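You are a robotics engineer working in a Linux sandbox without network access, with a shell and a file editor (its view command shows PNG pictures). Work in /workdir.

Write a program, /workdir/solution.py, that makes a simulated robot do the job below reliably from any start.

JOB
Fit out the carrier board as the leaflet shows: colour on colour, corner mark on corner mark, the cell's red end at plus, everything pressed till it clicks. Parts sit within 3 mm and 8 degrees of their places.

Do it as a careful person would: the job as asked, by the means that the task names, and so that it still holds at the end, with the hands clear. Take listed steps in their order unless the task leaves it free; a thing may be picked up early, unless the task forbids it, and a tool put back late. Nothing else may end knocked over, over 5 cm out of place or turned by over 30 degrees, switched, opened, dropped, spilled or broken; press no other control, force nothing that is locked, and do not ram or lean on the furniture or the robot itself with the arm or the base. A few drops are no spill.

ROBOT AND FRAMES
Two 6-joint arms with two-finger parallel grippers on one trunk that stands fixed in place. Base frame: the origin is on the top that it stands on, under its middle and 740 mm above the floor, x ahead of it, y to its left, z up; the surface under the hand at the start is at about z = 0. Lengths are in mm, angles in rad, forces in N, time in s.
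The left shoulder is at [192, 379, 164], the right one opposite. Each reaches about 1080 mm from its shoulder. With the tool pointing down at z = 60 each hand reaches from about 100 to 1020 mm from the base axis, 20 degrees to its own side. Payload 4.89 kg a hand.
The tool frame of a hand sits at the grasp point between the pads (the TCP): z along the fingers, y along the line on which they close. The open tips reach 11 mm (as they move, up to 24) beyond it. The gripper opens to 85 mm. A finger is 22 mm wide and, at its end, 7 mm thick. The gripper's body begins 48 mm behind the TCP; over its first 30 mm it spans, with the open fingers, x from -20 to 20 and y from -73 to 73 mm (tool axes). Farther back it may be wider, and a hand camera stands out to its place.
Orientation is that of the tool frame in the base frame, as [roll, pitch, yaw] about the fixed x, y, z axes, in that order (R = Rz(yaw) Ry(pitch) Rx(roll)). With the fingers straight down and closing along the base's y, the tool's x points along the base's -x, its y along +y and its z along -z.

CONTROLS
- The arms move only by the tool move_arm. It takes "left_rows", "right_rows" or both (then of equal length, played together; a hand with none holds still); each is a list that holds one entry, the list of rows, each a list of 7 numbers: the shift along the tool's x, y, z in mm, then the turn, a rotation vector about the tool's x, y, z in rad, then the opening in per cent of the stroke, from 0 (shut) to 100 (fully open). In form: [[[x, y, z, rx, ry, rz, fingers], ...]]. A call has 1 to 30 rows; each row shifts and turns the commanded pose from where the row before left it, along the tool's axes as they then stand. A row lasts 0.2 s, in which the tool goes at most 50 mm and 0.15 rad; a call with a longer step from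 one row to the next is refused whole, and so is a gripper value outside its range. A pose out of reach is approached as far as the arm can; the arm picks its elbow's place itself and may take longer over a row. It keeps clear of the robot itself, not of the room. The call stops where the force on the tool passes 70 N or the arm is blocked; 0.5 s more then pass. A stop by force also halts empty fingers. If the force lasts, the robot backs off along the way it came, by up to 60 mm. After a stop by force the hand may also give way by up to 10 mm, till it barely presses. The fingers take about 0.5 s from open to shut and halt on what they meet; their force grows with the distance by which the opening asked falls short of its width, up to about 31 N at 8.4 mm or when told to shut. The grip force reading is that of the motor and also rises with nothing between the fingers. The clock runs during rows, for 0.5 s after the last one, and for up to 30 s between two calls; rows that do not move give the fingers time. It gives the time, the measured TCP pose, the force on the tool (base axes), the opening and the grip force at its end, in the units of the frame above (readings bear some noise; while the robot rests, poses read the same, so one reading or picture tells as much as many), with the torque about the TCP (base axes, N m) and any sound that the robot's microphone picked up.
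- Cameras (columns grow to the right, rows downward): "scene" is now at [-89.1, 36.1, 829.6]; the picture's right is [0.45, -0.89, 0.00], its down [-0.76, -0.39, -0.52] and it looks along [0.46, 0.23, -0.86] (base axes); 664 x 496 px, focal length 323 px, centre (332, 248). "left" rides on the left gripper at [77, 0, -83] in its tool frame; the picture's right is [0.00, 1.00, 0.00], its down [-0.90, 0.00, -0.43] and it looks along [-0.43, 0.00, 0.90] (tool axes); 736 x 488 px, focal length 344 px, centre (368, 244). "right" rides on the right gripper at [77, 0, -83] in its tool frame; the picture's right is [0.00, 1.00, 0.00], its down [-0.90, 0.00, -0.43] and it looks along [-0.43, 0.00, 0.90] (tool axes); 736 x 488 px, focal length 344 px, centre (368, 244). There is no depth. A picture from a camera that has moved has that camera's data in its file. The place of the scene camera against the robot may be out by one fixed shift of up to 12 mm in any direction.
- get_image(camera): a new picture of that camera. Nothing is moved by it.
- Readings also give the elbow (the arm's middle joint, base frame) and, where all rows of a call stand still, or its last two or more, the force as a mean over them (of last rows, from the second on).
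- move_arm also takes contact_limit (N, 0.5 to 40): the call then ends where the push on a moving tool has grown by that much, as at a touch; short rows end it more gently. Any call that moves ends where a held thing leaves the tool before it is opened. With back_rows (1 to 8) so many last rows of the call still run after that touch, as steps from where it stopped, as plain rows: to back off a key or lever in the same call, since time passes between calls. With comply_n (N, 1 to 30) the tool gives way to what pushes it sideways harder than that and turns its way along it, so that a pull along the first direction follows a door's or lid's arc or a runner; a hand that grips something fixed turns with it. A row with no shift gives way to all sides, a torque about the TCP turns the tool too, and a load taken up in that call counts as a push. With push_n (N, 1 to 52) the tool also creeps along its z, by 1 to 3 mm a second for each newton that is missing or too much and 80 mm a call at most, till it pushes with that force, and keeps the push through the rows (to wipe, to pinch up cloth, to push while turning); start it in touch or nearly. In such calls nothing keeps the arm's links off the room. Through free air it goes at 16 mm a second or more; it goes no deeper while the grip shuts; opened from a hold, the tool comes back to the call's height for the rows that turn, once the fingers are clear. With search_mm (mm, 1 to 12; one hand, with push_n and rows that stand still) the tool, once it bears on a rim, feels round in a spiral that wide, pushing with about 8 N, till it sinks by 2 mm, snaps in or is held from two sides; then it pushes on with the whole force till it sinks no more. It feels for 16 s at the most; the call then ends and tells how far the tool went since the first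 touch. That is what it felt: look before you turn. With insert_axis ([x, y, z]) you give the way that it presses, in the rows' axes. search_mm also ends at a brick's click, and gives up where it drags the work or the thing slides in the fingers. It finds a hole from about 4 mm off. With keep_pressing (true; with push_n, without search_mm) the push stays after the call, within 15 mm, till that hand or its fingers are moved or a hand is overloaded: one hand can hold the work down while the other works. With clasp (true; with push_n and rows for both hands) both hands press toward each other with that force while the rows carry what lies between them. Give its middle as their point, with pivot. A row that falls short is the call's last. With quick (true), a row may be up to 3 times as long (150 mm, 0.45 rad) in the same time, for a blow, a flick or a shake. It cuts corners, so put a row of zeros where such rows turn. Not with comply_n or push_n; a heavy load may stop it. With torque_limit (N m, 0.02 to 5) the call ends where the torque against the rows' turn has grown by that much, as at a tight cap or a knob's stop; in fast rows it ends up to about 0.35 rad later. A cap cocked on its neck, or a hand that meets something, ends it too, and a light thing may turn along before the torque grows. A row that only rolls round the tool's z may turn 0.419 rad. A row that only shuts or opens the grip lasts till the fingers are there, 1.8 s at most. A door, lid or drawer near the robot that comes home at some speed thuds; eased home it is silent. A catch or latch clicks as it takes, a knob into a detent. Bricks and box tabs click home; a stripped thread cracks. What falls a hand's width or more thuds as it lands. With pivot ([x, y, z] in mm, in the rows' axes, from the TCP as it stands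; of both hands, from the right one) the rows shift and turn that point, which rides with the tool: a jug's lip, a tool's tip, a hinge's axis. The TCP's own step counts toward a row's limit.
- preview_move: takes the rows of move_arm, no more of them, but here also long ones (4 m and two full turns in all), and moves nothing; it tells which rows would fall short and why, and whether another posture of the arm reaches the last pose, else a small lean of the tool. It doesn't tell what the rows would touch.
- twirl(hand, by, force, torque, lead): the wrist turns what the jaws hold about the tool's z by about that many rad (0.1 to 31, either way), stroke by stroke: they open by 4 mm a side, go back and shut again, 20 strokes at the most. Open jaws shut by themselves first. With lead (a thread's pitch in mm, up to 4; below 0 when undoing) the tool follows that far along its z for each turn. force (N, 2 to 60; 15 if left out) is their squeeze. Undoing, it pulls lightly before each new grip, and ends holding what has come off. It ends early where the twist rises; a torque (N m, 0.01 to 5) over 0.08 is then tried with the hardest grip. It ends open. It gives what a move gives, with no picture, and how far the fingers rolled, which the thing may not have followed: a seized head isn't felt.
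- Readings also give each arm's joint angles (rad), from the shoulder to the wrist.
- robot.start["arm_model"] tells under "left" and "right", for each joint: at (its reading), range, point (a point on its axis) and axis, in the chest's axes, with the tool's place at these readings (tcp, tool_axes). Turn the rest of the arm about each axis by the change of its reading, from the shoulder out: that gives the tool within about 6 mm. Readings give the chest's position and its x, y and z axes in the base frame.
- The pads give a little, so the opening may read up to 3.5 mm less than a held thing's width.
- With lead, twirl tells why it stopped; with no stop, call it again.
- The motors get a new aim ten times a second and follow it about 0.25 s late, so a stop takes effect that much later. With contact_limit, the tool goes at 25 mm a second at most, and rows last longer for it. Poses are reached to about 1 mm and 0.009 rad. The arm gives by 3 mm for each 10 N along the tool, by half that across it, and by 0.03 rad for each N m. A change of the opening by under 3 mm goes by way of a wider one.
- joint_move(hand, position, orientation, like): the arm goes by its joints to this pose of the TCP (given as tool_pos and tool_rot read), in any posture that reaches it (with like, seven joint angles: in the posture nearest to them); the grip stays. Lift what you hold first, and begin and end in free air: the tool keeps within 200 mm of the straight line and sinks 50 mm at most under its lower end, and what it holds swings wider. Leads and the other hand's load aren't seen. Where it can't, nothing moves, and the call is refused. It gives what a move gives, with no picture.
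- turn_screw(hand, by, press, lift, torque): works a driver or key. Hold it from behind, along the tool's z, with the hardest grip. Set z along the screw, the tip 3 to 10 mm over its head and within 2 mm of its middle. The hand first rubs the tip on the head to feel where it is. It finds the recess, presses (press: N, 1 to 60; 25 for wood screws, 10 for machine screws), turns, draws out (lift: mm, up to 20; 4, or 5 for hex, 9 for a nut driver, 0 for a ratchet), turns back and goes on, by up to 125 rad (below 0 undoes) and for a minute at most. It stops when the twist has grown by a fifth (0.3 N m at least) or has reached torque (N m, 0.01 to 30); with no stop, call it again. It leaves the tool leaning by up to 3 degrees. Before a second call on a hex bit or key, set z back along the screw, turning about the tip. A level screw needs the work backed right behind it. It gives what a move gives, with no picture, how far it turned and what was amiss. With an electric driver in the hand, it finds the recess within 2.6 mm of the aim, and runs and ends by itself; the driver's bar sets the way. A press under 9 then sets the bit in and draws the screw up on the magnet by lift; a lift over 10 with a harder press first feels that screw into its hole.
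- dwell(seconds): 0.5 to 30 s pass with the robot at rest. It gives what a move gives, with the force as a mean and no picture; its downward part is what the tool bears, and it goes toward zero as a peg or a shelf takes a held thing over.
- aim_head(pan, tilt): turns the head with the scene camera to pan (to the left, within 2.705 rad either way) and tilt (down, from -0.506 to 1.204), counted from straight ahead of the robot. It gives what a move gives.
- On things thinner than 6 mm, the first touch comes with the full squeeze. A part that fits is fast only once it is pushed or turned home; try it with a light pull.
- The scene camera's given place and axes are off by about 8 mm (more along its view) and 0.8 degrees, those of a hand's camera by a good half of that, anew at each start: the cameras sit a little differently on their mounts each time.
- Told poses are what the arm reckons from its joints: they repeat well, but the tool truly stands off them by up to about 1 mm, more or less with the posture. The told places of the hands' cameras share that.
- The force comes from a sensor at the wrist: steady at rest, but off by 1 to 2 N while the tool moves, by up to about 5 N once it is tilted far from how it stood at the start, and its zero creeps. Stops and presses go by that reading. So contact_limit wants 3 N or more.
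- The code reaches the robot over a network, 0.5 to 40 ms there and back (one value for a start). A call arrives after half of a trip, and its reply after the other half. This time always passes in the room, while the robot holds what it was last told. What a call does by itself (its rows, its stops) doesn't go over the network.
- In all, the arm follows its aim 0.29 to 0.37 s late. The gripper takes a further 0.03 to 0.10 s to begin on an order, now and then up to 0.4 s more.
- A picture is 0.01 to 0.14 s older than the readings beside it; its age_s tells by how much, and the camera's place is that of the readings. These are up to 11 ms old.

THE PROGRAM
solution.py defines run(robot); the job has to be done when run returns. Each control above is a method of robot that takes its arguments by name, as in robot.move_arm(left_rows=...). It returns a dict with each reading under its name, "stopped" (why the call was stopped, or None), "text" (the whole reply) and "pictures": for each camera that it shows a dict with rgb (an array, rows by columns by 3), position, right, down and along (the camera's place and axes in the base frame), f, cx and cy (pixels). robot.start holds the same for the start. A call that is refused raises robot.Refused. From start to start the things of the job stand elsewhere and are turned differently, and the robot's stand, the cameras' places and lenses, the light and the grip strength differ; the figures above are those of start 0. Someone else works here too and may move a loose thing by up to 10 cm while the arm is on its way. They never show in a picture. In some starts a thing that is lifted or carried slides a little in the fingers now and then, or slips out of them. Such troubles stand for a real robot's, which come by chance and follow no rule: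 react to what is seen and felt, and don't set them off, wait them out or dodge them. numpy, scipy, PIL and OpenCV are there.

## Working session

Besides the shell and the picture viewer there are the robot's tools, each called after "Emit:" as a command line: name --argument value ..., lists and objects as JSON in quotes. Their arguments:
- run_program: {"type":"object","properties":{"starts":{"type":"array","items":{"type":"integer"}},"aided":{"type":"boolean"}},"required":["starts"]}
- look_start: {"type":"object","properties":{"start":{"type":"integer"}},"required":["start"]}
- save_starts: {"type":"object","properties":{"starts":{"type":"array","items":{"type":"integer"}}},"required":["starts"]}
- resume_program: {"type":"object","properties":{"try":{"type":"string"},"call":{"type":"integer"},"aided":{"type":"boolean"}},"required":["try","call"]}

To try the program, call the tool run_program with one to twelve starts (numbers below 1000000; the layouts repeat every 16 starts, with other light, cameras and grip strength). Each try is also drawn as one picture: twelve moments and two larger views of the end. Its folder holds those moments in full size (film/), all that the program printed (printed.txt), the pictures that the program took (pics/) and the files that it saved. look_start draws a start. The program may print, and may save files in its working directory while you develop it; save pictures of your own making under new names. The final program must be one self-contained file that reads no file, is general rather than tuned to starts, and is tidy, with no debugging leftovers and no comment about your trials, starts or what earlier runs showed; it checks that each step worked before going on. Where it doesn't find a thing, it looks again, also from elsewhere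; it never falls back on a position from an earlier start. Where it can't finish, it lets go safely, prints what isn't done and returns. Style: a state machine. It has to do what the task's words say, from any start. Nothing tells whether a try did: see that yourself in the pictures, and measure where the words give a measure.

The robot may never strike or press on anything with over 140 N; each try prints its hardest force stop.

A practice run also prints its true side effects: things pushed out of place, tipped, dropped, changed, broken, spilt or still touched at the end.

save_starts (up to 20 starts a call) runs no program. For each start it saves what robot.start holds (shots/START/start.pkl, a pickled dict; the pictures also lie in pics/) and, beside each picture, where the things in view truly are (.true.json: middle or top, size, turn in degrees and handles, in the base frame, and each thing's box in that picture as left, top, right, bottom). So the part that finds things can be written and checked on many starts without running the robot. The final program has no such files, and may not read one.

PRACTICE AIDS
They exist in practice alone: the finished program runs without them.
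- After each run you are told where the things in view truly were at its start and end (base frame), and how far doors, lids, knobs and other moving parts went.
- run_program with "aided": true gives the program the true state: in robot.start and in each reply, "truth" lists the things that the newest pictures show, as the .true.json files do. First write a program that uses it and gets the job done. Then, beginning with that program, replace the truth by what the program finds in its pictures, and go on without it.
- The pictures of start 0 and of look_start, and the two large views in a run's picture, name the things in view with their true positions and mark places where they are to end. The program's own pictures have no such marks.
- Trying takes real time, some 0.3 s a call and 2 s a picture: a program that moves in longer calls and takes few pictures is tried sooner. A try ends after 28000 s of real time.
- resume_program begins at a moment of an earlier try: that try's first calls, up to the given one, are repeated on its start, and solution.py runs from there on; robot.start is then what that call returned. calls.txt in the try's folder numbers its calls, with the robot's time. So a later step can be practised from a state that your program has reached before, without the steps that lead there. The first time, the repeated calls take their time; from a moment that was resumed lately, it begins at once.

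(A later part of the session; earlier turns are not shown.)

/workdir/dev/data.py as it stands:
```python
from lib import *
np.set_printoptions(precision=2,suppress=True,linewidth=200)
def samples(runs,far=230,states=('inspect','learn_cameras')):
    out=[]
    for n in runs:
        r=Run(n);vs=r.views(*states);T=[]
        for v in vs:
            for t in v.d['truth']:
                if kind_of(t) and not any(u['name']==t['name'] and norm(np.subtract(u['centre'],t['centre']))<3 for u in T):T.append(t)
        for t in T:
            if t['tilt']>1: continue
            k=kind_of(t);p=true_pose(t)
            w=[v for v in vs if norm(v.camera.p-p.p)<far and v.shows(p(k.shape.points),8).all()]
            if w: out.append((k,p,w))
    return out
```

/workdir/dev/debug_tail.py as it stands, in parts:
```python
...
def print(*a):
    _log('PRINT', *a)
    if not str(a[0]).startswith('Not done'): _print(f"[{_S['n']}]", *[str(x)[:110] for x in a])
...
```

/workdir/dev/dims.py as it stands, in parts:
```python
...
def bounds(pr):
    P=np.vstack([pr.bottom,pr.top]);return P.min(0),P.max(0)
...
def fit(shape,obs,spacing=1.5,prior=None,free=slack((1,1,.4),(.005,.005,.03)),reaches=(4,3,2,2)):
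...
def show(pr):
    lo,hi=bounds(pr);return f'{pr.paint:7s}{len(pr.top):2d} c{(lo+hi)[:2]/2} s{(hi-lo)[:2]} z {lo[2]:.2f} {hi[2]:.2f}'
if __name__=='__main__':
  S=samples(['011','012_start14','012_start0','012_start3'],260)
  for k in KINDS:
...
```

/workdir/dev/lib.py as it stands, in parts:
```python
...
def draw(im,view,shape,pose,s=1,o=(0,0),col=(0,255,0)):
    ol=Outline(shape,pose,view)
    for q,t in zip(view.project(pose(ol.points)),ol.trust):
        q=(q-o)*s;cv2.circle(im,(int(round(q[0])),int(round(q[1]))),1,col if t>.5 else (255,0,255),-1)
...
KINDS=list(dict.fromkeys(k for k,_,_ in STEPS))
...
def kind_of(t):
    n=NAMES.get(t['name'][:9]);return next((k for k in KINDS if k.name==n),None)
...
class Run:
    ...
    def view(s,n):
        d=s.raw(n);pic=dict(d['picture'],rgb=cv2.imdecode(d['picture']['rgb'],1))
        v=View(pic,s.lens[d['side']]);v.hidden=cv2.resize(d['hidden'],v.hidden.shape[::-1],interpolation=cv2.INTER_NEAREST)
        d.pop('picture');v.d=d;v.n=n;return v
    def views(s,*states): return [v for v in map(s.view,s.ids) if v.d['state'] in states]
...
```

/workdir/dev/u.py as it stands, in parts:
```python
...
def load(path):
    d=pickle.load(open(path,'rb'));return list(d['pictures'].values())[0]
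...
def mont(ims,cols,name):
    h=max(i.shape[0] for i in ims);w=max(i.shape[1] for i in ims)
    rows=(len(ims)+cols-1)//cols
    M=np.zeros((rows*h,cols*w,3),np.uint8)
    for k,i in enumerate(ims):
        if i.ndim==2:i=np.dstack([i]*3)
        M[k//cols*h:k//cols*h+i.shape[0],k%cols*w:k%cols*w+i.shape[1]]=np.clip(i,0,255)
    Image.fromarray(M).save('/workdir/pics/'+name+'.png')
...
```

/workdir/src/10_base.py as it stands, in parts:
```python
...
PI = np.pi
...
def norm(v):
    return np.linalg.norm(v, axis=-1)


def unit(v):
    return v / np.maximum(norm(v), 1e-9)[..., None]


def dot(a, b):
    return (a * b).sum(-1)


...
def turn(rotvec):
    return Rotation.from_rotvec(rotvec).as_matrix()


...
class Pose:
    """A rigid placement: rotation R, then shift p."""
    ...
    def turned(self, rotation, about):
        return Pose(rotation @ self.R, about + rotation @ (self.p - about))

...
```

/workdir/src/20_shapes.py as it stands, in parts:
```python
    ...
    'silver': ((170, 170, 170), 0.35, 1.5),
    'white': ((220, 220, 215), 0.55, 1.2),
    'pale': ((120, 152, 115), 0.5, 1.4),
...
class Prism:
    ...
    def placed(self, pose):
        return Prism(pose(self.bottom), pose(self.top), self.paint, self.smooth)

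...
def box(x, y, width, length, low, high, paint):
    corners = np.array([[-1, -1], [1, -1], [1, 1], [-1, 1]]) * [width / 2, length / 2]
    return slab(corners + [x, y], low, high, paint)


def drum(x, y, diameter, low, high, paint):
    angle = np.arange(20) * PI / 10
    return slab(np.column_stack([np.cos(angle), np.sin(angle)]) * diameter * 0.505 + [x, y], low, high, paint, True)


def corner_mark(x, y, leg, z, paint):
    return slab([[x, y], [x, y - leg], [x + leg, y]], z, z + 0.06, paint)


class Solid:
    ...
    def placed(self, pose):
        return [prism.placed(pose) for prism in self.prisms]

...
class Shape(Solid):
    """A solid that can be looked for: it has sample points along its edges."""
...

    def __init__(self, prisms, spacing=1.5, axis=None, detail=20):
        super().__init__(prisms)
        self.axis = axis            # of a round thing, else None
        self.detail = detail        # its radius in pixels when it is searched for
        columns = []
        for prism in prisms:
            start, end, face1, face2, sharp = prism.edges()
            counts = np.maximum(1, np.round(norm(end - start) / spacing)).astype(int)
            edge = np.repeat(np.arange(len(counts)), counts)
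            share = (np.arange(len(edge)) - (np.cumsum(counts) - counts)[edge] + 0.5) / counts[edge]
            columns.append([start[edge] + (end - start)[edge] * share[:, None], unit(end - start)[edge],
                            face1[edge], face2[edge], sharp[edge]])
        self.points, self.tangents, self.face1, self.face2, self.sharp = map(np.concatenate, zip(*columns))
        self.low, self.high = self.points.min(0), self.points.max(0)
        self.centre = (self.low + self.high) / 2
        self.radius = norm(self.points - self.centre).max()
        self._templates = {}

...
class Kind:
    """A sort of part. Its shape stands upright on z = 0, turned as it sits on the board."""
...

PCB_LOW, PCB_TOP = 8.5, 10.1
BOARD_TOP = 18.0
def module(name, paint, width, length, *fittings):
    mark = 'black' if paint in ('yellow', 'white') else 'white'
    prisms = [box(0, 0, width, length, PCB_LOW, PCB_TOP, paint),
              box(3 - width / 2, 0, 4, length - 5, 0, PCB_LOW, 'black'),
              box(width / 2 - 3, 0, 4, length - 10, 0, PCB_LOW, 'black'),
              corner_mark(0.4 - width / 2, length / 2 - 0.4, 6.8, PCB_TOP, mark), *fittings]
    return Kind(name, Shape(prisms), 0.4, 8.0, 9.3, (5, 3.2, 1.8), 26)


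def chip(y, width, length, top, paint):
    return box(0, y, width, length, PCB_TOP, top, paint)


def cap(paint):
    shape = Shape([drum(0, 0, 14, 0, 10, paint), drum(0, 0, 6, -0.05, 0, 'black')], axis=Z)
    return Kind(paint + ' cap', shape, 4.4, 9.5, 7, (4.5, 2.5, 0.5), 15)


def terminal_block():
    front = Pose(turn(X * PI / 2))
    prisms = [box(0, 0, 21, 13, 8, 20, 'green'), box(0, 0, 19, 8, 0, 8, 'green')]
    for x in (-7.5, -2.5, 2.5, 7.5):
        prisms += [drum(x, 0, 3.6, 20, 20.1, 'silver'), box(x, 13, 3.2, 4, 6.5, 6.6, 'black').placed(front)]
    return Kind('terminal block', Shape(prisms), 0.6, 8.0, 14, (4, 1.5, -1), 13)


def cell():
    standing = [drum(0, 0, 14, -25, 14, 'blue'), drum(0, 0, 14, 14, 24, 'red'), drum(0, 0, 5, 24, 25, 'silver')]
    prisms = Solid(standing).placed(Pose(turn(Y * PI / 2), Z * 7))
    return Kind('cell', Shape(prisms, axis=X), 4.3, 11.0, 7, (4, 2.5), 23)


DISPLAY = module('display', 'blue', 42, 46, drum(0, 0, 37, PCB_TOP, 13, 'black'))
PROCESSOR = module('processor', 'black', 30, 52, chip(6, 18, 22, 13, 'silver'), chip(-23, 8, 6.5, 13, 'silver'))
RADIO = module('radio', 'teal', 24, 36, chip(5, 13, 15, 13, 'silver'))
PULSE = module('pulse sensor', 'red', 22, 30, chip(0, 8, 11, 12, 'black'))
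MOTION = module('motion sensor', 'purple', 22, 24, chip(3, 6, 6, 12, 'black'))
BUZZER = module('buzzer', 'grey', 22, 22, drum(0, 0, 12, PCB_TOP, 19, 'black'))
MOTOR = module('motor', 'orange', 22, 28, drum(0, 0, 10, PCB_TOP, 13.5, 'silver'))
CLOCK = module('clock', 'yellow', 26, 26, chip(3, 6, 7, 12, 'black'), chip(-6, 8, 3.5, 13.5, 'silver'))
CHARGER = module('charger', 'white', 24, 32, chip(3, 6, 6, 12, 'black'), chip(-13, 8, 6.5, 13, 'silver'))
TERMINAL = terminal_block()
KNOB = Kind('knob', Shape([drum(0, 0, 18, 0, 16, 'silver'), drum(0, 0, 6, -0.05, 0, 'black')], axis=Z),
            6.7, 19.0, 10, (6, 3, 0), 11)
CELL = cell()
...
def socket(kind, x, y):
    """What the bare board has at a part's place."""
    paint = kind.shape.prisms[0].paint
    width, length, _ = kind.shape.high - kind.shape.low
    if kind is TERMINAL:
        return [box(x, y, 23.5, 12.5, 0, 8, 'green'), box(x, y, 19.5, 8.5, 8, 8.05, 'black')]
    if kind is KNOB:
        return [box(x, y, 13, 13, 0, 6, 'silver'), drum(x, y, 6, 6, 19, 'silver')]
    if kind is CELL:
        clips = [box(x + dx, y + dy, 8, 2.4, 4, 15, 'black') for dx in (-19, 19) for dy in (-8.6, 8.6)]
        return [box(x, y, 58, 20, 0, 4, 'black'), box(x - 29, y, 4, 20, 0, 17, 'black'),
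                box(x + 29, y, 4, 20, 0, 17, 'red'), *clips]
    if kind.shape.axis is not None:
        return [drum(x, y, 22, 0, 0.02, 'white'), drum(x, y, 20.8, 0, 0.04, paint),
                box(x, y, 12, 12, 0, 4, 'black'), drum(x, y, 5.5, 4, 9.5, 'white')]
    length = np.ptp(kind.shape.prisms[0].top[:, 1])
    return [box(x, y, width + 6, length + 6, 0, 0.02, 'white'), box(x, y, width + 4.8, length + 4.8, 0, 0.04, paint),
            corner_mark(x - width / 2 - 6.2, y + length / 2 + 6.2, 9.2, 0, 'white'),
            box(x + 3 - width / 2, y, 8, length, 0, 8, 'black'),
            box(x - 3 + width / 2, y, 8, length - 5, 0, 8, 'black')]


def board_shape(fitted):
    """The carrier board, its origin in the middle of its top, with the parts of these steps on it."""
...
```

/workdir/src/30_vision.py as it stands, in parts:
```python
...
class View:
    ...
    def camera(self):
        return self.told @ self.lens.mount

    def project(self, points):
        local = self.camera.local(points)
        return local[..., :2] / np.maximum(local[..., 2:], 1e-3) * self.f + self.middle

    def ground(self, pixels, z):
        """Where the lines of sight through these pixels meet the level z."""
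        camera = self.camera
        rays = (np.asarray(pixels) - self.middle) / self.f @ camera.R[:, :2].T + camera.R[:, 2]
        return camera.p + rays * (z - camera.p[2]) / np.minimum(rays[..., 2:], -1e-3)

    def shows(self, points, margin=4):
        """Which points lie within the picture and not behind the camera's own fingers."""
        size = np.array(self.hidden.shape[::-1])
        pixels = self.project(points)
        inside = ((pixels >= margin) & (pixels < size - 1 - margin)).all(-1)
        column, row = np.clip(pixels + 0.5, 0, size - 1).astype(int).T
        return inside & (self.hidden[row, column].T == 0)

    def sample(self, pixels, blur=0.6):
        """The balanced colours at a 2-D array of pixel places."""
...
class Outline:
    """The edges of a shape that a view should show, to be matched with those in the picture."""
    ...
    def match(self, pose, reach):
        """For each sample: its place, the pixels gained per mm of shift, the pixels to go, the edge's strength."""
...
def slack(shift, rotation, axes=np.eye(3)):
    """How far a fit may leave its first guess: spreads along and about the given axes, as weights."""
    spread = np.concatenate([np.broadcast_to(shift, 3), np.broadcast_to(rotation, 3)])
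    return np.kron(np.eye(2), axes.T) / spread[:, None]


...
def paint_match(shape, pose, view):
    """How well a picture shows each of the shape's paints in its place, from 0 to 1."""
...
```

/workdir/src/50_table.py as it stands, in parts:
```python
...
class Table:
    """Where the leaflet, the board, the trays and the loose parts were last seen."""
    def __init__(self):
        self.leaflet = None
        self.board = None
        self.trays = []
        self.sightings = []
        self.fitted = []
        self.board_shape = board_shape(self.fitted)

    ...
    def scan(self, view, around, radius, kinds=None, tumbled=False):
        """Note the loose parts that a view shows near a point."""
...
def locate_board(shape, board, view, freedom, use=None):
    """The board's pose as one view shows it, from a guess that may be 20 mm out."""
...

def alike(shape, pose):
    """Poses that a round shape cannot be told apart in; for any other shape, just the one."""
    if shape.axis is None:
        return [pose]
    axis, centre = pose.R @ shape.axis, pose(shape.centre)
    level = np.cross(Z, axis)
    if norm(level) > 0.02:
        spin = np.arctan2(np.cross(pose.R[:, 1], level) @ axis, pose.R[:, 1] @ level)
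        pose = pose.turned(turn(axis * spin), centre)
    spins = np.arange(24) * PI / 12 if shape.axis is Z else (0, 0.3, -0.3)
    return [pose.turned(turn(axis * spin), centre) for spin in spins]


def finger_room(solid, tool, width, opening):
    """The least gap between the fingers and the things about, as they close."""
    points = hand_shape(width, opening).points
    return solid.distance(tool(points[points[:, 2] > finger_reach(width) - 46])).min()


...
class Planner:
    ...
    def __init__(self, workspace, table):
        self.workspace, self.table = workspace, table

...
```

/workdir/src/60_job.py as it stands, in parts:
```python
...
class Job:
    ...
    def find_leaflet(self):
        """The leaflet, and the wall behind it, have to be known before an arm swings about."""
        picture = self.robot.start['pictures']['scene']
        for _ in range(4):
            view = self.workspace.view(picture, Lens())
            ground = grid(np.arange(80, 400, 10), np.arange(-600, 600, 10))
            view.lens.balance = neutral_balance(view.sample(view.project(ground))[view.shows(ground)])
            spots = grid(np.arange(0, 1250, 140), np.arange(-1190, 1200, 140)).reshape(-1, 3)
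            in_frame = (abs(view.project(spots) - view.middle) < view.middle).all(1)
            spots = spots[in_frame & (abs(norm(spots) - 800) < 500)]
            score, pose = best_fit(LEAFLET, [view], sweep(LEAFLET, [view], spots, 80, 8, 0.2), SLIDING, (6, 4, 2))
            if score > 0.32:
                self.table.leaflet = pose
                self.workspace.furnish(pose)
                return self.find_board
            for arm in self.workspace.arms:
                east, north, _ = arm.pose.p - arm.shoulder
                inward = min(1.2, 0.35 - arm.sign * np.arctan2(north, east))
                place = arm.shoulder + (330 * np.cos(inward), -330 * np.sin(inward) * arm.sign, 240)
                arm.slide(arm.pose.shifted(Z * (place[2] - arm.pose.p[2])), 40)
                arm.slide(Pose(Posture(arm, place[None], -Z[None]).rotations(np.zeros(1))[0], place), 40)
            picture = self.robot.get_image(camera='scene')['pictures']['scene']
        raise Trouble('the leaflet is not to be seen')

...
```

View /workdir/pics/a.png

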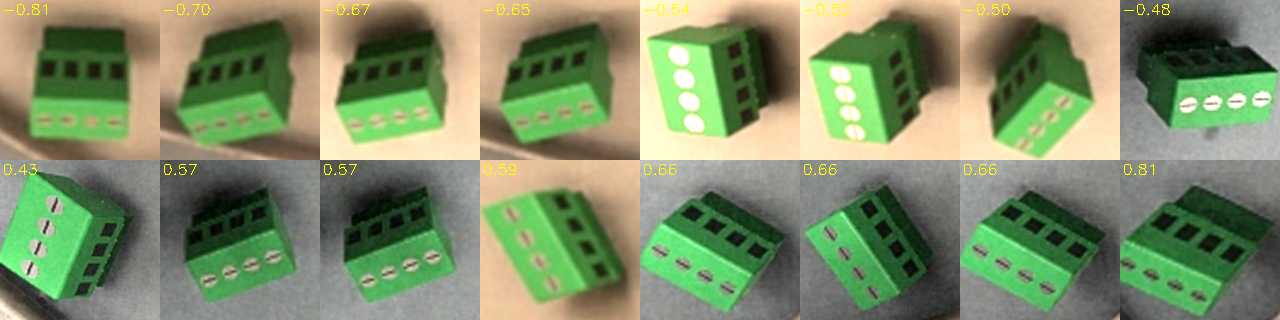

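```bash
cd /workdir && python - <<'EOF'
s=open('src/20_shapes.py').read()
s=s.replace('''    def __init__(self, prisms, spacing=1.5, axis=None, detail=20):
        super().__init__(prisms)
        self.axis = axis            # of a round thing, else None
''','''    def __init__(self, prisms, spacing=1.5, axis=None, detail=20, spins=(0,)):
        super().__init__(prisms)
        self.axis = axis            # of a round thing, else None
        self.spins = spins          # turns about that axis, or about z, after which it is as good as before
''')
s=s.replace('''    mark = 'black' if paint in ('yellow', 'white') else 'white'
''','''    inset, leg, mark = (0.9, 6.3, 'black') if paint in ('yellow', 'white') else (0.2, 7.5, 'white')
''')
s=s.replace("corner_mark(0.4 - width / 2, length / 2 - 0.4, 6.8, PCB_TOP, mark)","corner_mark(inset - width / 2, length / 2 - inset, leg, PCB_TOP, mark)")
s=s.replace("PCB_LOW, PCB_TOP = 8.5, 10.1","PCB_LOW, PCB_TOP = 9.0, 10.1\nALL_ROUND = np.arange(24) * PI / 12")
s=s.replace("drum(0, 0, 6, -0.05, 0, 'black')], axis=Z)\n","drum(0, 0, 6, -0.05, 0, 'black')], axis=Z, spins=ALL_ROUND)\n")
s=s.replace('''    front = Pose(turn(X * PI / 2))
    prisms = [box(0, 0, 21, 13, 8, 20, 'green'), box(0, 0, 19, 8, 0, 8, 'green')]
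    for x in (-7.5, -2.5, 2.5, 7.5):
        prisms += [drum(x, 0, 3.6, 20, 20.1, 'silver'), box(x, 13, 3.2, 4, 6.5, 6.6, 'black').placed(front)]
    return Kind('terminal block', Shape(prisms), 0.6, 8.0, 14, (4, 1.5, -1), 13)''','''    faces = [Pose(turn(Z * yaw) @ turn(X * PI / 2)) for yaw in (0, PI)]
    prisms = [box(0, 0, 20.7, 12.7, 8, 20, 'green'), box(0, 0, 19, 8, 0, 8, 'green')]
    for x in (-7.5, -2.5, 2.5, 7.5):
        prisms += [drum(x, 0, 3.6, 20, 20.1, 'silver'), *map(box(x, 13, 3.2, 4, 6.35, 6.4, 'black').placed, faces)]
    return Kind('terminal block', Shape(prisms, spins=(0, PI)), 0.6, 8.0, 14, (4, 1.5, -1), 13)''')
s=s.replace("Shape(prisms, axis=X)","Shape(prisms, axis=X, spins=(0, 0.3, -0.3))")
s=s.replace("standing = [drum(0, 0, 14, -25, 14, 'blue'), drum(0, 0, 14, 14, 24, 'red'), drum(0, 0, 5, 24, 25, 'silver')]","standing = [drum(0, 0, 14, -24.6, 13.7, 'blue'), drum(0, 0, 14, 13.7, 23.5, 'red'),\n                drum(0, 0, 5, 23.5, 24.8, 'silver')]")
s=s.replace("drum(0, 0, 37, PCB_TOP, 13, 'black')","drum(0, -2, 35.5, PCB_TOP, 12, 'black')")
s=s.replace("chip(6, 18, 22, 13, 'silver'), chip(-23, 8, 6.5, 13, 'silver')","chip(6, 18, 22, 13, 'silver'), chip(-22, 8, 6, 13, 'silver')")
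s=s.replace("chip(5, 13, 15, 13, 'silver')","chip(4.2, 12, 15, 13, 'silver')")
s=s.replace("chip(0, 8, 11, 12, 'black')","chip(0, 9, 12, 12, 'black')")
s=s.replace("22, 24, chip(3, 6, 6, 12, 'black')","22, 24, chip(3, 7, 7, 11.3, 'black')")
s=s.replace("drum(0, 0, 10, PCB_TOP, 13.5, 'silver')","drum(0, 0, 9.7, PCB_TOP, 13.3, 'silver')")
s=s.replace("chip(3, 6, 7, 12, 'black'), chip(-6, 8, 3.5, 13.5, 'silver')","chip(3, 7, 7, 11.3, 'black'), chip(-6, 7.5, 2.6, 13, 'silver')")
s=s.replace("chip(3, 6, 6, 12, 'black'), chip(-13, 8, 6.5, 13, 'silver')","chip(3, 7, 7, 11.3, 'black'), chip(-12, 8, 6, 13, 'silver')")
s=s.replace('''KNOB = Kind('knob', Shape([drum(0, 0, 18, 0, 16, 'silver'), drum(0, 0, 6, -0.05, 0, 'black')], axis=Z),
            6.7, 19.0, 10, (6, 3, 0), 11)''','''KNOB = knob()''')
s=s.replace('''def terminal_block():''','''def knob():
    prisms = [drum(0, 0, 16, 15, 16, 'silver'), drum(0, 0, 17.8, 0, 15, 'knurl'), drum(0, 0, 6, -0.05, 0, 'black')]
    return Kind('knob', Shape(prisms, axis=Z, spins=ALL_ROUND), 6.7, 19.0, 10, (6, 3, 0), 11)


def terminal_block():''')
s=s.replace("""    'white': ((220""","""    'knurl': ((85, 85, 85), 0.25, 1.9),
    'white': ((220""")
open('src/20_shapes.py','w').write(s)
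s=open('src/50_table.py').read()
a=s.index('def alike(');b=s.index('def finger_room')
s=s[:a]+'''def alike(shape, pose):
    """The poses that a shape cannot be told apart in."""
    axis, centre = pose.R @ (Z if shape.axis is None else shape.axis), pose(shape.centre)
    level = np.cross(Z, axis)
    if shape.axis is not None and norm(level) > 0.02:
        spin = np.arctan2(np.cross(pose.R[:, 1], level) @ axis, pose.R[:, 1] @ level)
        pose = pose.turned(turn(axis * spin), centre)
    return [pose.turned(turn(axis * spin), centre) for spin in shape.spins]


'''+s[b:]
open('src/50_table.py','w').write(s)
EOF
cd dev; python - <<'EOF'
from dims import *
S=samples(['011','012_start14','012_start0','012_start3'],260)
for k in (DISPLAY,KNOB,TERMINAL):
    obs=[(p,v) for kk,p,w in S if kk is k for v in w]
    pr=np.full((len(k.shape.prisms),6),1.0);pr[0]=(.1,.1,.3,.1,.1,.05) if k is not KNOB else (.5,.5,.1,.5,.5,.05)
    cur,D=fit(k.shape,obs,prior=pr)
    print(k.name,len(obs))
    for b in cur.prisms[:5]: print('   ',show(b))
B=board_shape([]);obs=[]
for n in ['011','012_start14','012_start0','012_start3']:
    r=Run(n);obs+=[(locate_board(B,r.board,v,slack(5,.01)),v) for v in r.views('learn_cameras')]
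pr=np.full((len(B.prisms),6),1.0);pr[0,5]=.01;pr[1]=4
for j,p in enumerate(B.prisms):
    if bounds(p)[1][2]<.1 and j>1: pr[j,[2,5]]=.01
    if j>1 and bounds(p)[0][2]==0: pr[j,2]=.01
cur,D=fit(B,obs,4,pr,slack(3,.01),(5,4,3,2,2))
for a,b in zip(B.prisms,cur.prisms):
    d=np.subtract(bounds(b),bounds(a))
    if abs(d).max()>.45: print(show(a),'->',d.mean(0)[:2],(d[1]-d[0])[:2],d[:,2])
EOF
```

```text
display 7
    blue    4 c[ 0.02 -0.03] s[41.97 45.85] z 9.76 10.04
    black   4 c[-17.67   0.25] s[ 4.01 41.6 ] z 1.08 9.00
    black   4 c[17.63  0.07] s[ 3.29 36.29] z 0.64 9.00
    white   3 c[-16.9   18.89] s[7.51 7.31] z 10.10 10.16
    black  20 c[ 0.   -2.03] s[35.74 35.78] z 10.77 12.53
knob 30
    silver 20 c[-1.69 -0.81] s[16.36 15.94] z 15.06 15.93
    knurl  20 c[-1.14 -0.54] s[17.58 17.56] z -0.37 14.64
    black  20 c[0. 0.] s[6.06 6.06] z -0.05 0.00
terminal block 24
    green   4 c[0.   0.05] s[20.54 12.57] z 8.39 19.88
    green   4 c[0.01 0.05] s[19.03  7.86] z 1.06 8.00
    silver 20 c[-7.55  0.08] s[3.7  3.56] z 20.00 20.10
    black   4 c[-7.74 -6.38] s[3.43 0.05] z 10.98 14.83
    black   4 c[7.59 6.38] s[3.23 0.05] z 10.71 14.69
resist  4 c[0. 0.] s[278. 174.] z -1.60 0.00 -> [-4.26 -5.2 ] [-1.36 -1.62] [-0.73 -0.01]
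silver  4 c[0. 0.] s[290. 186.] z -18.00 -10.00 -> [-4.18 -5.09] [-2.23 -2.61] [-2.22 -1.5 ]
white   4 c[12. 52.] s[48. 52.] z 0.00 0.02 -> [-5.11 -5.92] [0.17 0.73] [0. 0.]
blue    4 c[12. 52.] s[46.8 50.8] z 0.00 0.04 -> [-4.91 -5.5 ] [-1.24 -1.35] [0. 0.]
white   3 c[-10.6  76.6] s[9.2 9.2] z 0.00 0.06 -> [-3.68 -3.28] [ 2.39 -5.01] [0. 0.]
black   4 c[-6. 52.] s[ 8. 46.] z 0.00 8.00 -> [-4.7 -5.2] [ 0.28 -0.2 ] [-0.   -2.24]
black   4 c[30. 52.] s[ 8. 41.] z 0.00 8.00 -> [-4.49 -5.18] [ 0.46 -0.44] [-0.   -1.78]
white   4 c[-52.  50.] s[36. 58.] z 0.00 0.02 -> [-4.64 -5.77] [0.7  1.03] [0. 0.]
black   4 c[-52.  50.] s[34.8 56.8] z 0.00 0.04 -> [-4.75 -5.38] [-0.94 -1.52] [0. 0.]
white   3 c[-68.6  77.6] s[9.2 9.2] z 0.00 0.06 -> [-2.25 -2.83] [ 1.65 -5.68] [0. 0.]
black   4 c[-64.  50.] s[ 8. 52.] z 0.00 8.00 -> [-4.43 -5.18] [-0.48 -0.61] [-0.   -1.87]
black   4 c[-40.  50.] s[ 8. 47.] z 0.00 8.00 -> [-4.9 -5.2] [-0.12  0.16] [-0.   -2.28]
white   4 c[-106.   52.] s[30. 42.] z 0.00 0.02 -> [-4.23 -5.73] [0.65 0.68] [0. 0.]
teal    4 c[-106.   52.] s[28.8 40.8] z 0.00 0.04 -> [-5.02 -5.45] [ 0.26 -1.6 ] [0. 0.]
white   3 c[-119.6   71.6] s[9.2 9.2] z 0.00 0.06 -> [-2.48 -2.91] [ 2.74 -5.2 ] [0. 0.]
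black   4 c[-115.   52.] s[ 8. 36.] z 0.00 8.00 -> [-4.18 -5.34] [ 0.67 -0.15] [ 0.  -1.9]
black   4 c[-97.  52.] s[ 8. 31.] z 0.00 8.00 -> [-4.31 -5.63] [ 0.48 -0.64] [ 0.   -1.22]
white   4 c[116.  52.] s[28. 36.] z 0.00 0.02 -> [-5.03 -5.67] [0.99 0.78] [-0. -0.]
red     4 c[116.  52.] s[26.8 34.8] z 0.00 0.04 -> [-4.03 -4.72] [ 0.75 -0.44] [-0. -0.]
white   3 c[103.4  68.6] s[9.2 9.2] z 0.00 0.06 -> [-2.34 -2.2 ] [5.15 2.26] [-0. -0.]
black   4 c[108.  52.] s[ 8. 30.] z 0.00 8.00 -> [-5.07 -4.99] [-0.06 -0.2 ] [-0.   -0.91]
black   4 c[124.  52.] s[ 8. 25.] z 0.00 8.00 -> [-4.53 -4.91] [ 1.91 -0.52] [-0. -1.]
white   4 c[70. 52.] s[28. 30.] z 0.00 0.02 -> [-5.39 -5.69] [0.47 0.9 ] [0. 0.]
purple  4 c[70. 52.] s[26.8 28.8] z 0.00 0.04 -> [-5.4  -5.16] [-0.75 -1.5 ] [-0. -0.]
white   3 c[57.4 65.6] s[9.2 9.2] z 0.00 0.06 -> [-2.56 -2.59] [ 1.61 -5.17] [-0. -0.]
black   4 c[62. 52.] s[ 8. 24.] z 0.00 8.00 -> [-5.39 -5.24] [ 0.18 -0.51] [-0.  -1.8]
black   4 c[78. 52.] s[ 8. 19.] z 0.00 8.00 -> [-4.84 -5.22] [ 1.43 -0.46] [-0.   -2.05]
white   4 c[116.  -6.] s[28. 28.] z 0.00 0.02 -> [-5.28 -4.48] [ 1.08 -0.33] [-0. -0.]
grey    4 c[116.  -6.] s[26.8 26.8] z 0.00 0.04 -> [-4.66 -5.06] [-0.68 -0.96] [-0. -0.]
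white   3 c[103.4   6.6] s[9.2 9.2] z 0.00 0.06 -> [-3.33 -3.97] [4.54 3.01] [0. 0.]
black   4 c[108.  -6.] s[ 8. 22.] z 0.00 8.00 -> [-5.28 -4.77] [0.34 0.02] [-0.   -0.71]
black   4 c[124.  -6.] s[ 8. 17.] z 0.00 8.00 -> [-4.54 -4.66] [ 1.61 -0.6 ] [-0.   -1.12]
white   4 c[74. -6.] s[28. 34.] z 0.00 0.02 -> [-5.57 -4.5 ] [ 0.41 -0.76] [0. 0.]
orange  4 c[74. -6.] s[26.8 32.8] z 0.00 0.04 -> [-5.47 -5.02] [-0.94 -1.13] [0. 0.]
white   3 c[61.4  9.6] s[9.2 9.2] z 0.00 0.06 -> [-1.57 -1.62] [1.94 1.87] [0. 0.]
black   4 c[66. -6.] s[ 8. 28.] z 0.00 8.00 -> [-5.4  -4.77] [ 0.28 -0.16] [ 0.   -1.66]
black   4 c[82. -6.] s[ 8. 23.] z 0.00 8.00 -> [-5.43 -4.88] [ 1.01 -0.58] [ 0.   -1.99]
white   4 c[30. -6.] s[32. 32.] z 0.00 0.02 -> [-5.07 -4.29] [-0.2  -1.05] [-0. -0.]
yellow  4 c[30. -6.] s[30.8 30.8] z 0.00 0.04 -> [-4.23 -4.98] [-0.61 -1.38] [0. 0.]
white   3 c[15.4  8.6] s[9.2 9.2] z 0.00 0.06 -> [-2.2  -1.38] [4.86 2.15] [-0. -0.]
black   4 c[20. -6.] s[ 8. 26.] z 0.00 8.00 -> [-4.69 -4.74] [-0.17 -0.44] [-0.   -1.45]
black   4 c[40. -6.] s[ 8. 21.] z 0.00 8.00 -> [-5.03 -4.48] [ 1.37 -1.53] [ 0.   -1.73]
white   4 c[-106.   -6.] s[30. 38.] z 0.00 0.02 -> [-4.14 -4.32] [-0.05 -1.38] [0. 0.]
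white   4 c[-106.   -6.] s[28.8 36.8] z 0.00 0.04 -> [-4.21 -4.25] [ 1.12 -0.42] [0. 0.]
white   3 c[-119.6   11.6] s[9.2 9.2] z 0.00 0.06 -> [-2.68 -3.13] [ 2.84 -3.99] [0. 0.]
black   4 c[-115.   -6.] s[ 8. 32.] z 0.00 8.00 -> [-3.95 -4.46] [0.23 0.46] [ 0.   -1.46]
black   4 c[-97.  -6.] s[ 8. 27.] z 0.00 8.00 -> [-4.58 -4.98] [ 0.29 -0.27] [ 0.   -1.31]
green   4 c[-114.  -62.] s[23.5 12.5] z 0.00 8.00 -> [-4.04 -4.51] [0.25 0.12] [0.  0.4]
black   4 c[-114.  -62.] s[19.5  8.5] z 8.00 8.05 -> [-3.75 -2.9 ] [6.1  0.15] [-0. -0.]
green   4 c[-76. -62.] s[23.5 12.5] z 0.00 8.00 -> [-4.51 -4.53] [0.04 0.08] [0.   0.49]
silver  4 c[-32. -62.] s[13. 13.] z 0.00 6.00 -> [-4.92 -4.57] [-0.49 -0.41] [0.   0.27]
silver 20 c[-32. -62.] s[6.06 6.06] z 6.00 19.00 -> [-4.83 -4.47] [-1.26 -0.69] [ 0.59 -1.31]
silver  4 c[  6. -62.] s[13. 13.] z 0.00 6.00 -> [-4.94 -4.55] [-0.63 -0.49] [0.   0.43]
silver 20 c[  6. -62.] s[6.06 6.06] z 6.00 19.00 -> [-4.72 -4.59] [-1.43 -0.75] [ 0.  -1.3]
white  20 c[120. -62.] s[22.22 22.22] z 0.00 0.02 -> [-4.81 -4.65] [1.41 1.18] [-0. -0.]
green  20 c[120. -62.] s[21.01 21.01] z 0.00 0.04 -> [-4.61 -4.41] [ 0.44 -0.83] [0. 0.]
black   4 c[120. -62.] s[12. 12.] z 0.00 4.00 -> [-4.69 -4.63] [0.26 0.02] [-0.   -0.89]
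white  20 c[120. -62.] s[5.56 5.56] z 4.00 9.50 -> [-4.95 -4.78] [ 0.02 -0.48] [-0.42 -1.67]
white  20 c[ 94. -62.] s[22.22 22.22] z 0.00 0.02 -> [-5.11 -4.66] [1.23 1.05] [-0. -0.]
blue   20 c[ 94. -62.] s[21.01 21.01] z 0.00 0.04 -> [-5.36 -4.64] [-0.61 -0.78] [0. 0.]
black   4 c[ 94. -62.] s[12. 12.] z 0.00 4.00 -> [-5.45 -4.66] [-0.02  0.03] [ 0.   -0.57]
white  20 c[ 94. -62.] s[5.56 5.56] z 4.00 9.50 -> [-5.52 -4.71] [-0.4  -0.54] [ 0.15 -1.27]
white  20 c[ 68. -62.] s[22.22 22.22] z 0.00 0.02 -> [-5.35 -4.7 ] [0.6  0.77] [0. 0.]
yellow 20 c[ 68. -62.] s[21.01 21.01] z 0.00 0.04 -> [-4.91 -4.63] [-2.64 -1.07] [-0. -0.]
black   4 c[ 68. -62.] s[12. 12.] z 0.00 4.00 -> [-5.62 -4.66] [-0.32 -0.21] [ 0.   -0.68]
white  20 c[ 68. -62.] s[5.56 5.56] z 4.00 9.50 -> [-5.56 -4.65] [-0.41 -0.7 ] [ 1.24 -1.32]
white  20 c[ 42. -62.] s[22.22 22.22] z 0.00 0.02 -> [-5.26 -4.76] [0.23 0.92] [0. 0.]
red    20 c[ 42. -62.] s[21.01 21.01] z 0.00 0.04 -> [-5.07 -4.72] [-2.07 -0.7 ] [0. 0.]
black   4 c[ 42. -62.] s[12. 12.] z 0.00 4.00 -> [-4.88 -4.64] [-0.58 -0.02] [ 0.   -0.52]
white  20 c[ 42. -62.] s[5.56 5.56] z 4.00 9.50 -> [-5.15 -4.7 ] [-0.15 -0.72] [ 1.35 -1.16]
black   4 c[-38.  -6.] s[58. 20.] z 0.00 4.00 -> [-4.32 -4.72] [ 2.76 -0.41] [ 0.   -0.55]
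black   4 c[-67.  -6.] s[ 4. 20.] z 0.00 17.00 -> [-4.06 -4.44] [-0.22 -0.97] [ 0.   -0.85]
red     4 c[-9. -6.] s[ 4. 20.] z 0.00 17.00 -> [-5.86 -4.64] [-0.87 -0.85] [ 0.   -1.66]
black   4 c[-57.  -14.6] s[8.  2.4] z 4.00 15.00 -> [-3.69 -4.89] [-1.09 -0.12] [ 0.51 -1.02]
black   4 c[-57.    2.6] s[8.  2.4] z 4.00 15.00 -> [-3.74 -4.82] [-0.78  0.07] [ 0.15 -0.39]
black   4 c[-19.  -14.6] s[8.  2.4] z 4.00 15.00 -> [-4.72 -4.3 ] [-0.54 -0.82] [-0.09 -1.1 ]
black   4 c[-19.    2.6] s[8.  2.4] z 4.00 15.00 -> [-4.64 -4.57] [-0.38 -0.01] [-0.24 -0.37]
```

```bash
cd /workdir/dev; cat > bshow.py <<'EOF'
from data import *
B=board_shape([]);ims=[]
r=Run('012_start14');vs=r.views('learn_cameras')
for v in (vs[1],vs[3]):
    p=locate_board(B,r.board,v,slack(5,.01));c=v.project(p.p);s=3.4;o=c-(225,95)
    im=cv2.warpAffine(v.rgb,np.array([[s,0,-s*o[0]],[0,s,-s*o[1]]]),(1530,680),flags=cv2.INTER_CUBIC);im=(255*(im/255)**.7).astype(np.uint8);draw(im,v,B,p,s,o,(0,255,255));ims.append(im)
mont(ims,1,'a')
EOF
python bshow.py
```

```text
(no output)
```

View /workdir/pics/a.png

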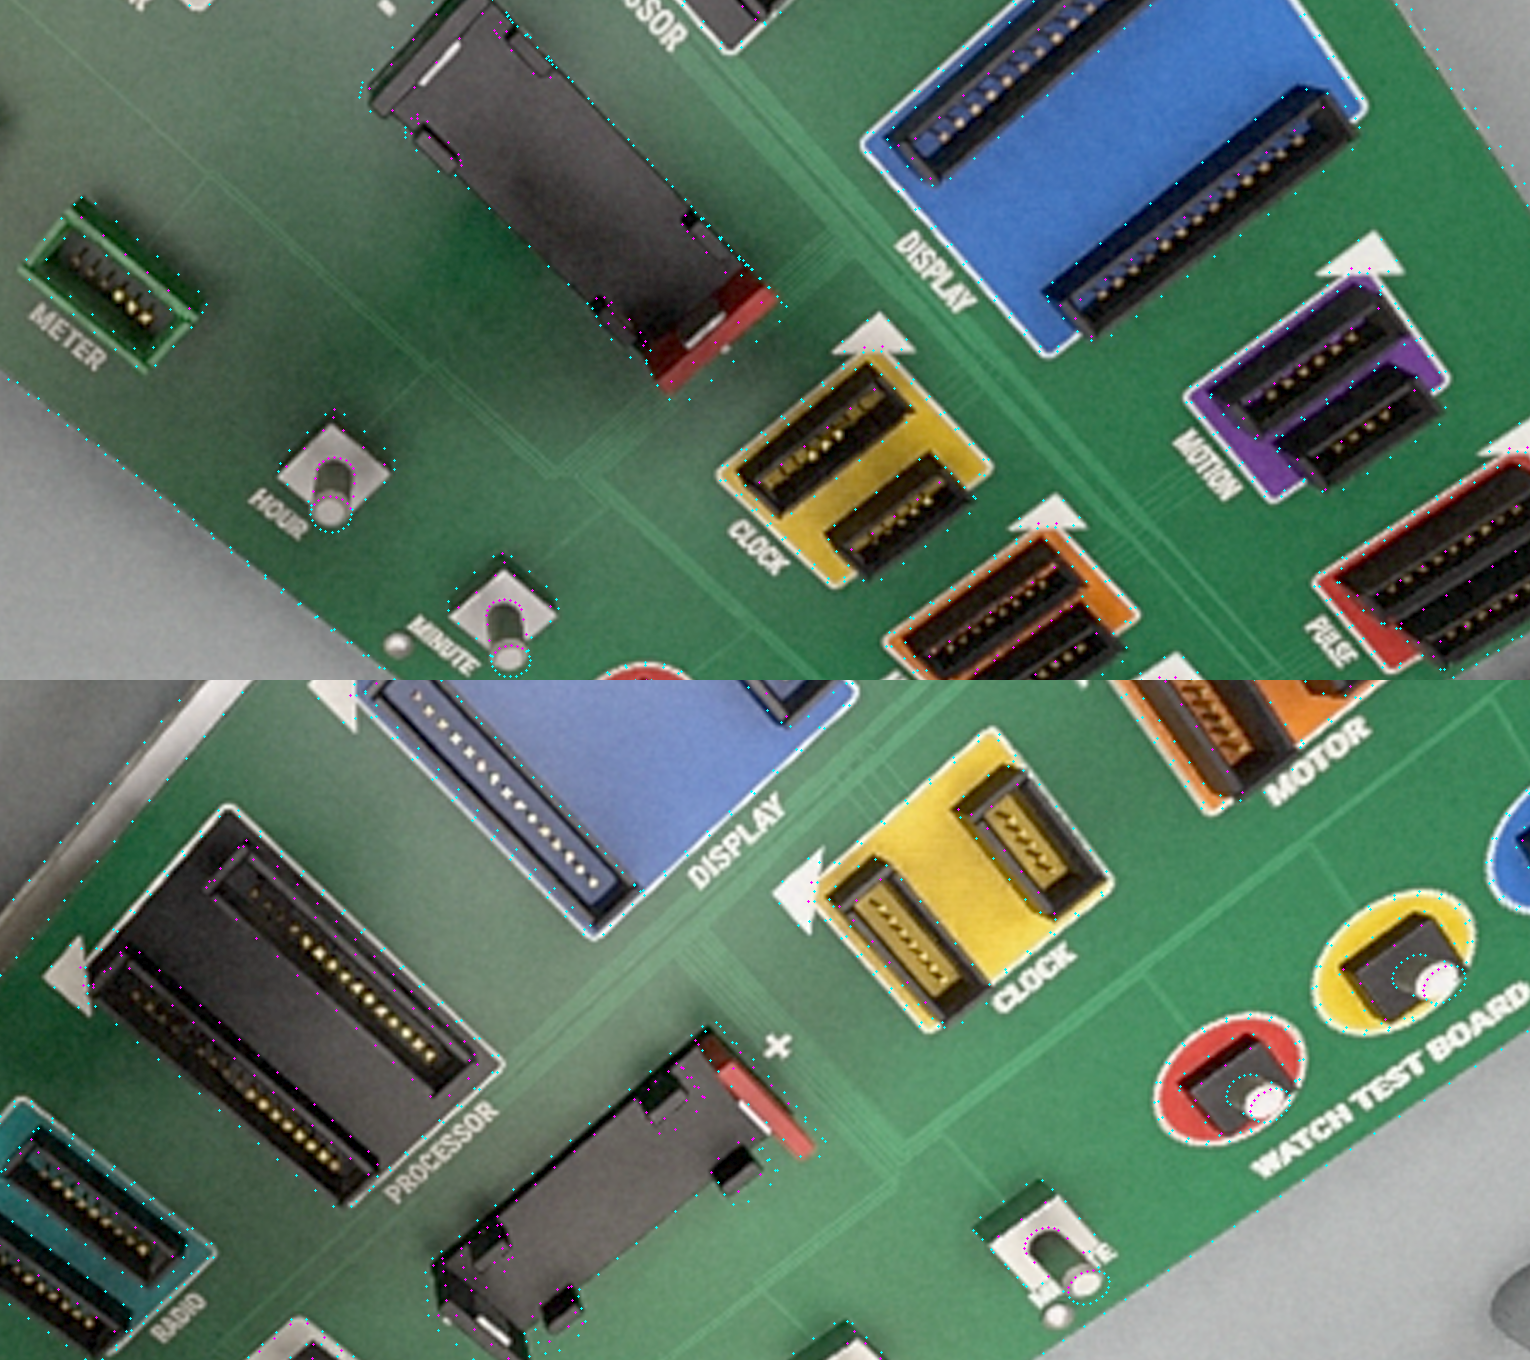

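```bash
cd /workdir && python - <<'EOF'
s=open('src/20_shapes.py').read()
s=s.replace("[box(x, y, 13, 13, 0, 6, 'silver'), drum(x, y, 6, 6, 19, 'silver')]","[box(x, y, 12.5, 12.5, 0, 6.3, 'silver'), drum(x, y, 5, 6.3, 18.5, 'silver')]")
s=s.replace("box(x + dx, y + dy, 8, 2.4, 4, 15, 'black') for dx in (-19, 19)","box(x + dx, y + dy, 7, 2.4, 4, 14.3, 'black') for dx in (-18.5, 18.5)")
s=s.replace("box(x - 29, y, 4, 20, 0, 17, 'black')","box(x - 28.2, y, 3, 19, 0, 16, 'black')").replace("box(x + 29, y, 4, 20, 0, 17, 'red')","box(x + 28.2, y, 3, 19, 0, 16, 'red')")
s=s.replace("box(x, y, 12, 12, 0, 4, 'black'), drum(x, y, 5.5, 4, 9.5, 'white')","box(x, y, 12, 12, 0, 3.5, 'black'), drum(x, y, 5.2, 3.5, 9, 'white')")
s=s.replace("drum(x, y, 22, 0, 0.02, 'white'), drum(x, y, 20.8, 0, 0.04, paint)","drum(x, y, 22.6, 0, 0.02, 'white'), drum(x, y, 20.2, 0, 0.04, paint)")
s=s.replace("width + 6, length + 6, 0, 0.02, 'white'), box(x, y, width + 4.8, length + 4.8,","width + 6.4, length + 6.4, 0, 0.02, 'white'), box(x, y, width + 4, length + 4,")
s=s.replace("8, length, 0, 8, 'black')","8, length, 0, 7.5, 'black')").replace("8, length - 5, 0, 8, 'black')","8, length - 5, 0, 7.5, 'black')")
s=s.replace("drum(0, -2, 35.5, PCB_TOP, 12, 'black')","drum(0, -2, 35.5, PCB_TOP, 12.6, 'black')")
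s=s.replace("drum(0, 0, 17.8, 0, 15, 'knurl')","drum(0, 0, 17.6, 0, 15, 'knurl')")
open('src/20_shapes.py','w').write(s)
EOF
cd dev; cat > cands.py <<'EOF'
from data import *
def truths(vs):
    T=[]
    for v in vs:
        for t in v.d['truth']:
            if kind_of(t) and not any(u['name']==t['name'] and norm(np.subtract(u['centre'],t['centre']))<3 for u in T):T.append(t)
    return T
def table_of(r):
    t=Table();t.leaflet,t.board,t.trays=r.leaflet,r.board,r.trays;return t
if __name__=='__main__':
  out=[]
  for n in ['011','012_start14','012_start0','012_start3']:
    r=Run(n);T=truths(r.views('find_board','inspect','learn_cameras'));tb=table_of(r)
    for v in r.views('find_board')+r.views('inspect')[::4]:
        tb.sightings=[];far=v.d['state']=='find_board';t0=time.time()
        tb.scan(v,v.ground([368,150],8),420 if far else 150)
        for s in tb.sightings:
            d=min([norm((s.centre-t['centre'])[:2]) for t in T if kind_of(t) is s.kind],default=99)
            o=min([norm((s.centre-t['centre'])[:2])/kind_of(t).shape.radius for t in T],default=99)
            out.append((n,v.n,far,KINDS.index(s.kind),s.pose.R,s.pose.p,s.score,1 if d<6 else 2 if o<1 else 0))
  pickle.dump(out,open('cands.pkl','wb'));print(len(out),np.bincount([o[-1] for o in out]))
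EOF
time python cands.py
```

```text
1189 [780 186 223]
real	3m17.696s
user	3m21.324s
sys	0m0.945s
```

```bash
cd /workdir/dev; cat > feat.py <<'EOF'
from data import *
import functools
C=pickle.load(open('cands.pkl','rb'))
R=functools.lru_cache(None)(Run);V=functools.lru_cache(2)(lambda n,i:R(n).view(i))
F=[]
for n,i,far,k,Rm,p,score,lab in C:
    v=V(n,i);sh=KINDS[k].shape;pose=Pose(Rm,p);ol=Outline(sh,pose,v)
    pts=pose(ol.points);px=v.project(pts);al=unit(v.project(pose(ol.points+.1*ol.tangents))-px);nr=al[:,::-1]*[1,-1]
    nr*=np.sign(dot(nr,v.project(pose(ol.points+.1*ol.across))-px))[:,None]
    _,_,miss,st=ol.match(pose,2)
    q=px+miss[:,None]*nr
    offs=np.array([[-3,0],[-1,0],[1,0],[3,0],[0,-1],[0,1],[0,0]])
    s=v.sample(q[:,None]+offs[None,:,:1]*nr[:,None]+offs[None,:,1:]*al[:,None])
    rel=px-v.project(pose(sh.centre))
    F.append(dict(miss=miss,st=st,s=s,trust=ol.trust,ang=np.arctan2(rel[:,1],rel[:,0]),pm=paint_match(sh,pose,v),far=far,k=k,lab=lab,score=score,px=sh.radius*v.f/norm(v.camera.p-p),vis=v.shows(pose(sh.points)).mean()))
pickle.dump(F,open('feat.pkl','wb'))
EOF
python feat.py; cat > ev.py <<'EOF'
from data import *
F=pickle.load(open('feat.pkl','rb'))
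lab=np.array([f['lab'] for f in F]);far=np.array([f['px']<22 for f in F]);vis=np.array([f['vis']>.95 for f in F]);K=np.array([f['k'] for f in F])
def rep(name,fn):
    s=np.array([fn(f) for f in F]);o=f'{name:14s}'
    for m in (far,~far):
        t,f=s[m&(lab==1)&vis],s[m&(lab==0)];o+=f' | T{np.percentile(t,[2,10,50])} F{np.percentile(f,[90,99,100])} auc {1-(t[:,None]>f).mean():.4f} part{np.percentile(s[m&(lab==2)],[90,100])}'
    print(o);return s
def ev(f,gain=2.5,ori=0,sharp=0,rnd=0):
    s=f['s'];gn=norm(s[:,2]-s[:,1]);gt=norm(s[:,5]-s[:,4])
    e=np.minimum(1,f['st']*gain)/(1+(f['miss']/1.2)**4)
    if ori:e=e*(gn**2/(gn**2+gt**2+1e-6))**ori
    if sharp:
        d=unit(s[:,2]-s[:,1]);side=np.maximum(0,(dot(s[:,1]-s[:,0],d)+dot(s[:,3]-s[:,2],d))/2)/(gn+1e-6)
        e=e*np.clip((sharp-side)*4,0,1)
    if not rnd:return (f['trust']*e).sum()/(f['trust'].sum()+2)*f['pm']
    w=f['trust']*np.maximum(0,np.cos(f['ang']-np.arange(8)[:,None]*PI/4))**4
    return np.exp(np.log((w@e)/(w.sum(1)+.3)+.02).mean())*f['pm']
if __name__=='__main__':
  rep('base',lambda f:f['score'])
  for kw in (dict(gain=1.5),dict(ori=2),dict(ori=4),dict(sharp=.8),dict(rnd=1),dict(ori=3,sharp=.8),dict(ori=3,sharp=.8,gain=4),dict(ori=3,sharp=.8,rnd=1),dict(ori=3,sharp=.7,rnd=1,gain=4)): rep(''.join(f'{k[0]}{v}' for k,v in kw.items()),lambda f:ev(f,**kw))
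EOF
python ev.py
```

```text
base           | T[0.38 0.57 0.75] F[0.45 0.53 0.72] auc 0.0157 part[0.6  0.87] | T[0.47 0.58 0.77] F[0.36 0.4  0.4 ] auc 0.0035 part[0.36 0.47]
g1.5           | T[0.35 0.57 0.73] F[0.42 0.5  0.63] auc 0.0132 part[0.59 0.86] | T[0.47 0.57 0.76] F[0.33 0.38 0.38] auc 0.0027 part[0.35 0.46]
o2             | T[0.28 0.47 0.65] F[0.3  0.37 0.44] auc 0.0111 part[0.41 0.82] | T[0.39 0.5  0.68] F[0.26 0.34 0.34] auc 0.0062 part[0.27 0.43]
o4             | T[0.24 0.41 0.6 ] F[0.25 0.32 0.4 ] auc 0.0117 part[0.33 0.79] | T[0.36 0.46 0.65] F[0.22 0.32 0.33] auc 0.0078 part[0.24 0.41]
s0.8           | T[0.37 0.56 0.74] F[0.42 0.51 0.64] auc 0.0132 part[0.58 0.87] | T[0.47 0.57 0.76] F[0.31 0.36 0.38] auc 0.0019 part[0.35 0.38]
r1             | T[0.4  0.56 0.76] F[0.41 0.53 0.75] auc 0.0072 part[0.61 0.9 ] | T[0.48 0.59 0.78] F[0.32 0.37 0.4 ] auc 0.0012 part[0.37 0.37]
o3s0.8         | T[0.26 0.43 0.62] F[0.26 0.33 0.41] auc 0.0116 part[0.36 0.8 ] | T[0.37 0.47 0.66] F[0.22 0.32 0.33] auc 0.0055 part[0.23 0.34]
o3s0.8g4       | T[0.27 0.43 0.63] F[0.27 0.35 0.42] auc 0.0124 part[0.36 0.8 ] | T[0.37 0.47 0.66] F[0.23 0.33 0.33] auc 0.0058 part[0.24 0.34]
o3s0.8r1       | T[0.28 0.44 0.64] F[0.21 0.3  0.36] auc 0.0029 part[0.36 0.83] | T[0.39 0.49 0.67] F[0.17 0.22 0.22] auc 0.0012 part[0.2  0.26]
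o3s0.7r1g4     | T[0.29 0.43 0.63] F[0.22 0.3  0.37] auc 0.0043 part[0.35 0.83] | T[0.39 0.49 0.66] F[0.17 0.22 0.22] auc 0.0016 part[0.21 0.26]
```

```bash
cd /workdir/dev; python - <<'EOF'
from ev import *
for kw in (dict(ori=3,rnd=1),dict(ori=2,rnd=1),dict(ori=2,rnd=1,gain=1.6)): s=rep(''.join(f'{k[0]}{v}' for k,v in kw.items()),lambda f:ev(f,**kw))
for k,kind in enumerate(KINDS):
    g=lambda l,m,q:np.percentile(s[(K==k)&(lab==l)&m],q).round(2) if ((K==k)&(lab==l)&m).any() else '-'
    print(f'{kind.name:15s} far T',g(1,far&vis,[0,50]),'F',g(0,far,100),'P',g(2,far,100),' near T',g(1,~far&vis,[0,50]),'F',g(0,~far,100),'P',g(2,~far,100))
EOF
```

```text
o3r1           | T[0.29 0.44 0.64] F[0.21 0.3  0.37] auc 0.0026 part[0.36 0.83] | T[0.39 0.5  0.67] F[0.19 0.24 0.26] auc 0.0016 part[0.23 0.26]
o2r1           | T[0.31 0.47 0.67] F[0.24 0.34 0.41] auc 0.0026 part[0.4  0.85] | T[0.41 0.52 0.69] F[0.21 0.26 0.28] auc 0.0012 part[0.25 0.28]
o2r1g1.6       | T[0.29 0.46 0.67] F[0.22 0.31 0.38] auc 0.0018 part[0.4  0.85] | T[0.41 0.51 0.68] F[0.19 0.25 0.28] auc 0.0012 part[0.25 0.27]
display         far T [0.59 0.65] F - P -  near T [0.52 0.73] F - P -
processor       far T [0.66 0.74] F 0.24 P -  near T [0.43 0.6 ] F 0.19 P 0.18
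radio           far T [0.33 0.55] F - P -  near T [0.67 0.75] F - P -
pulse sensor    far T [0.43 0.57] F - P 0.2  near T - F - P -
motion sensor   far T [0.46 0.61] F - P 0.21  near T [0.66 0.73] F - P 0.18
buzzer          far T [0.52 0.62] F 0.31 P 0.35  near T [0.67 0.76] F 0.23 P 0.22
motor           far T [0.54 0.58] F - P 0.45  near T [0.68 0.69] F - P -
clock           far T [0.23 0.48] F - P -  near T [0.58 0.58] F - P -
charger         far T [0.67 0.72] F 0.28 P 0.3  near T [0.23 0.74] F 0.16 P 0.27
terminal block  far T [0.23 0.48] F 0.38 P 0.6  near T [0.5  0.65] F 0.28 P -
knob            far T [0.58 0.82] F 0.37 P 0.85  near T [0.65 0.74] F 0.18 P 0.27
green cap       far T [0.66 0.8 ] F 0.35 P 0.49  near T - F - P -
blue cap        far T [0.6 0.7] F - P 0.56  near T - F - P -
yellow cap      far T [0.51 0.71] F 0.31 P 0.41  near T - F - P -
red cap         far T [0.61 0.64] F - P 0.44  near T - F - P -
cell            far T [0.4  0.63] F 0.19 P 0.61  near T [0.77 0.8 ] F - P 0.12
```

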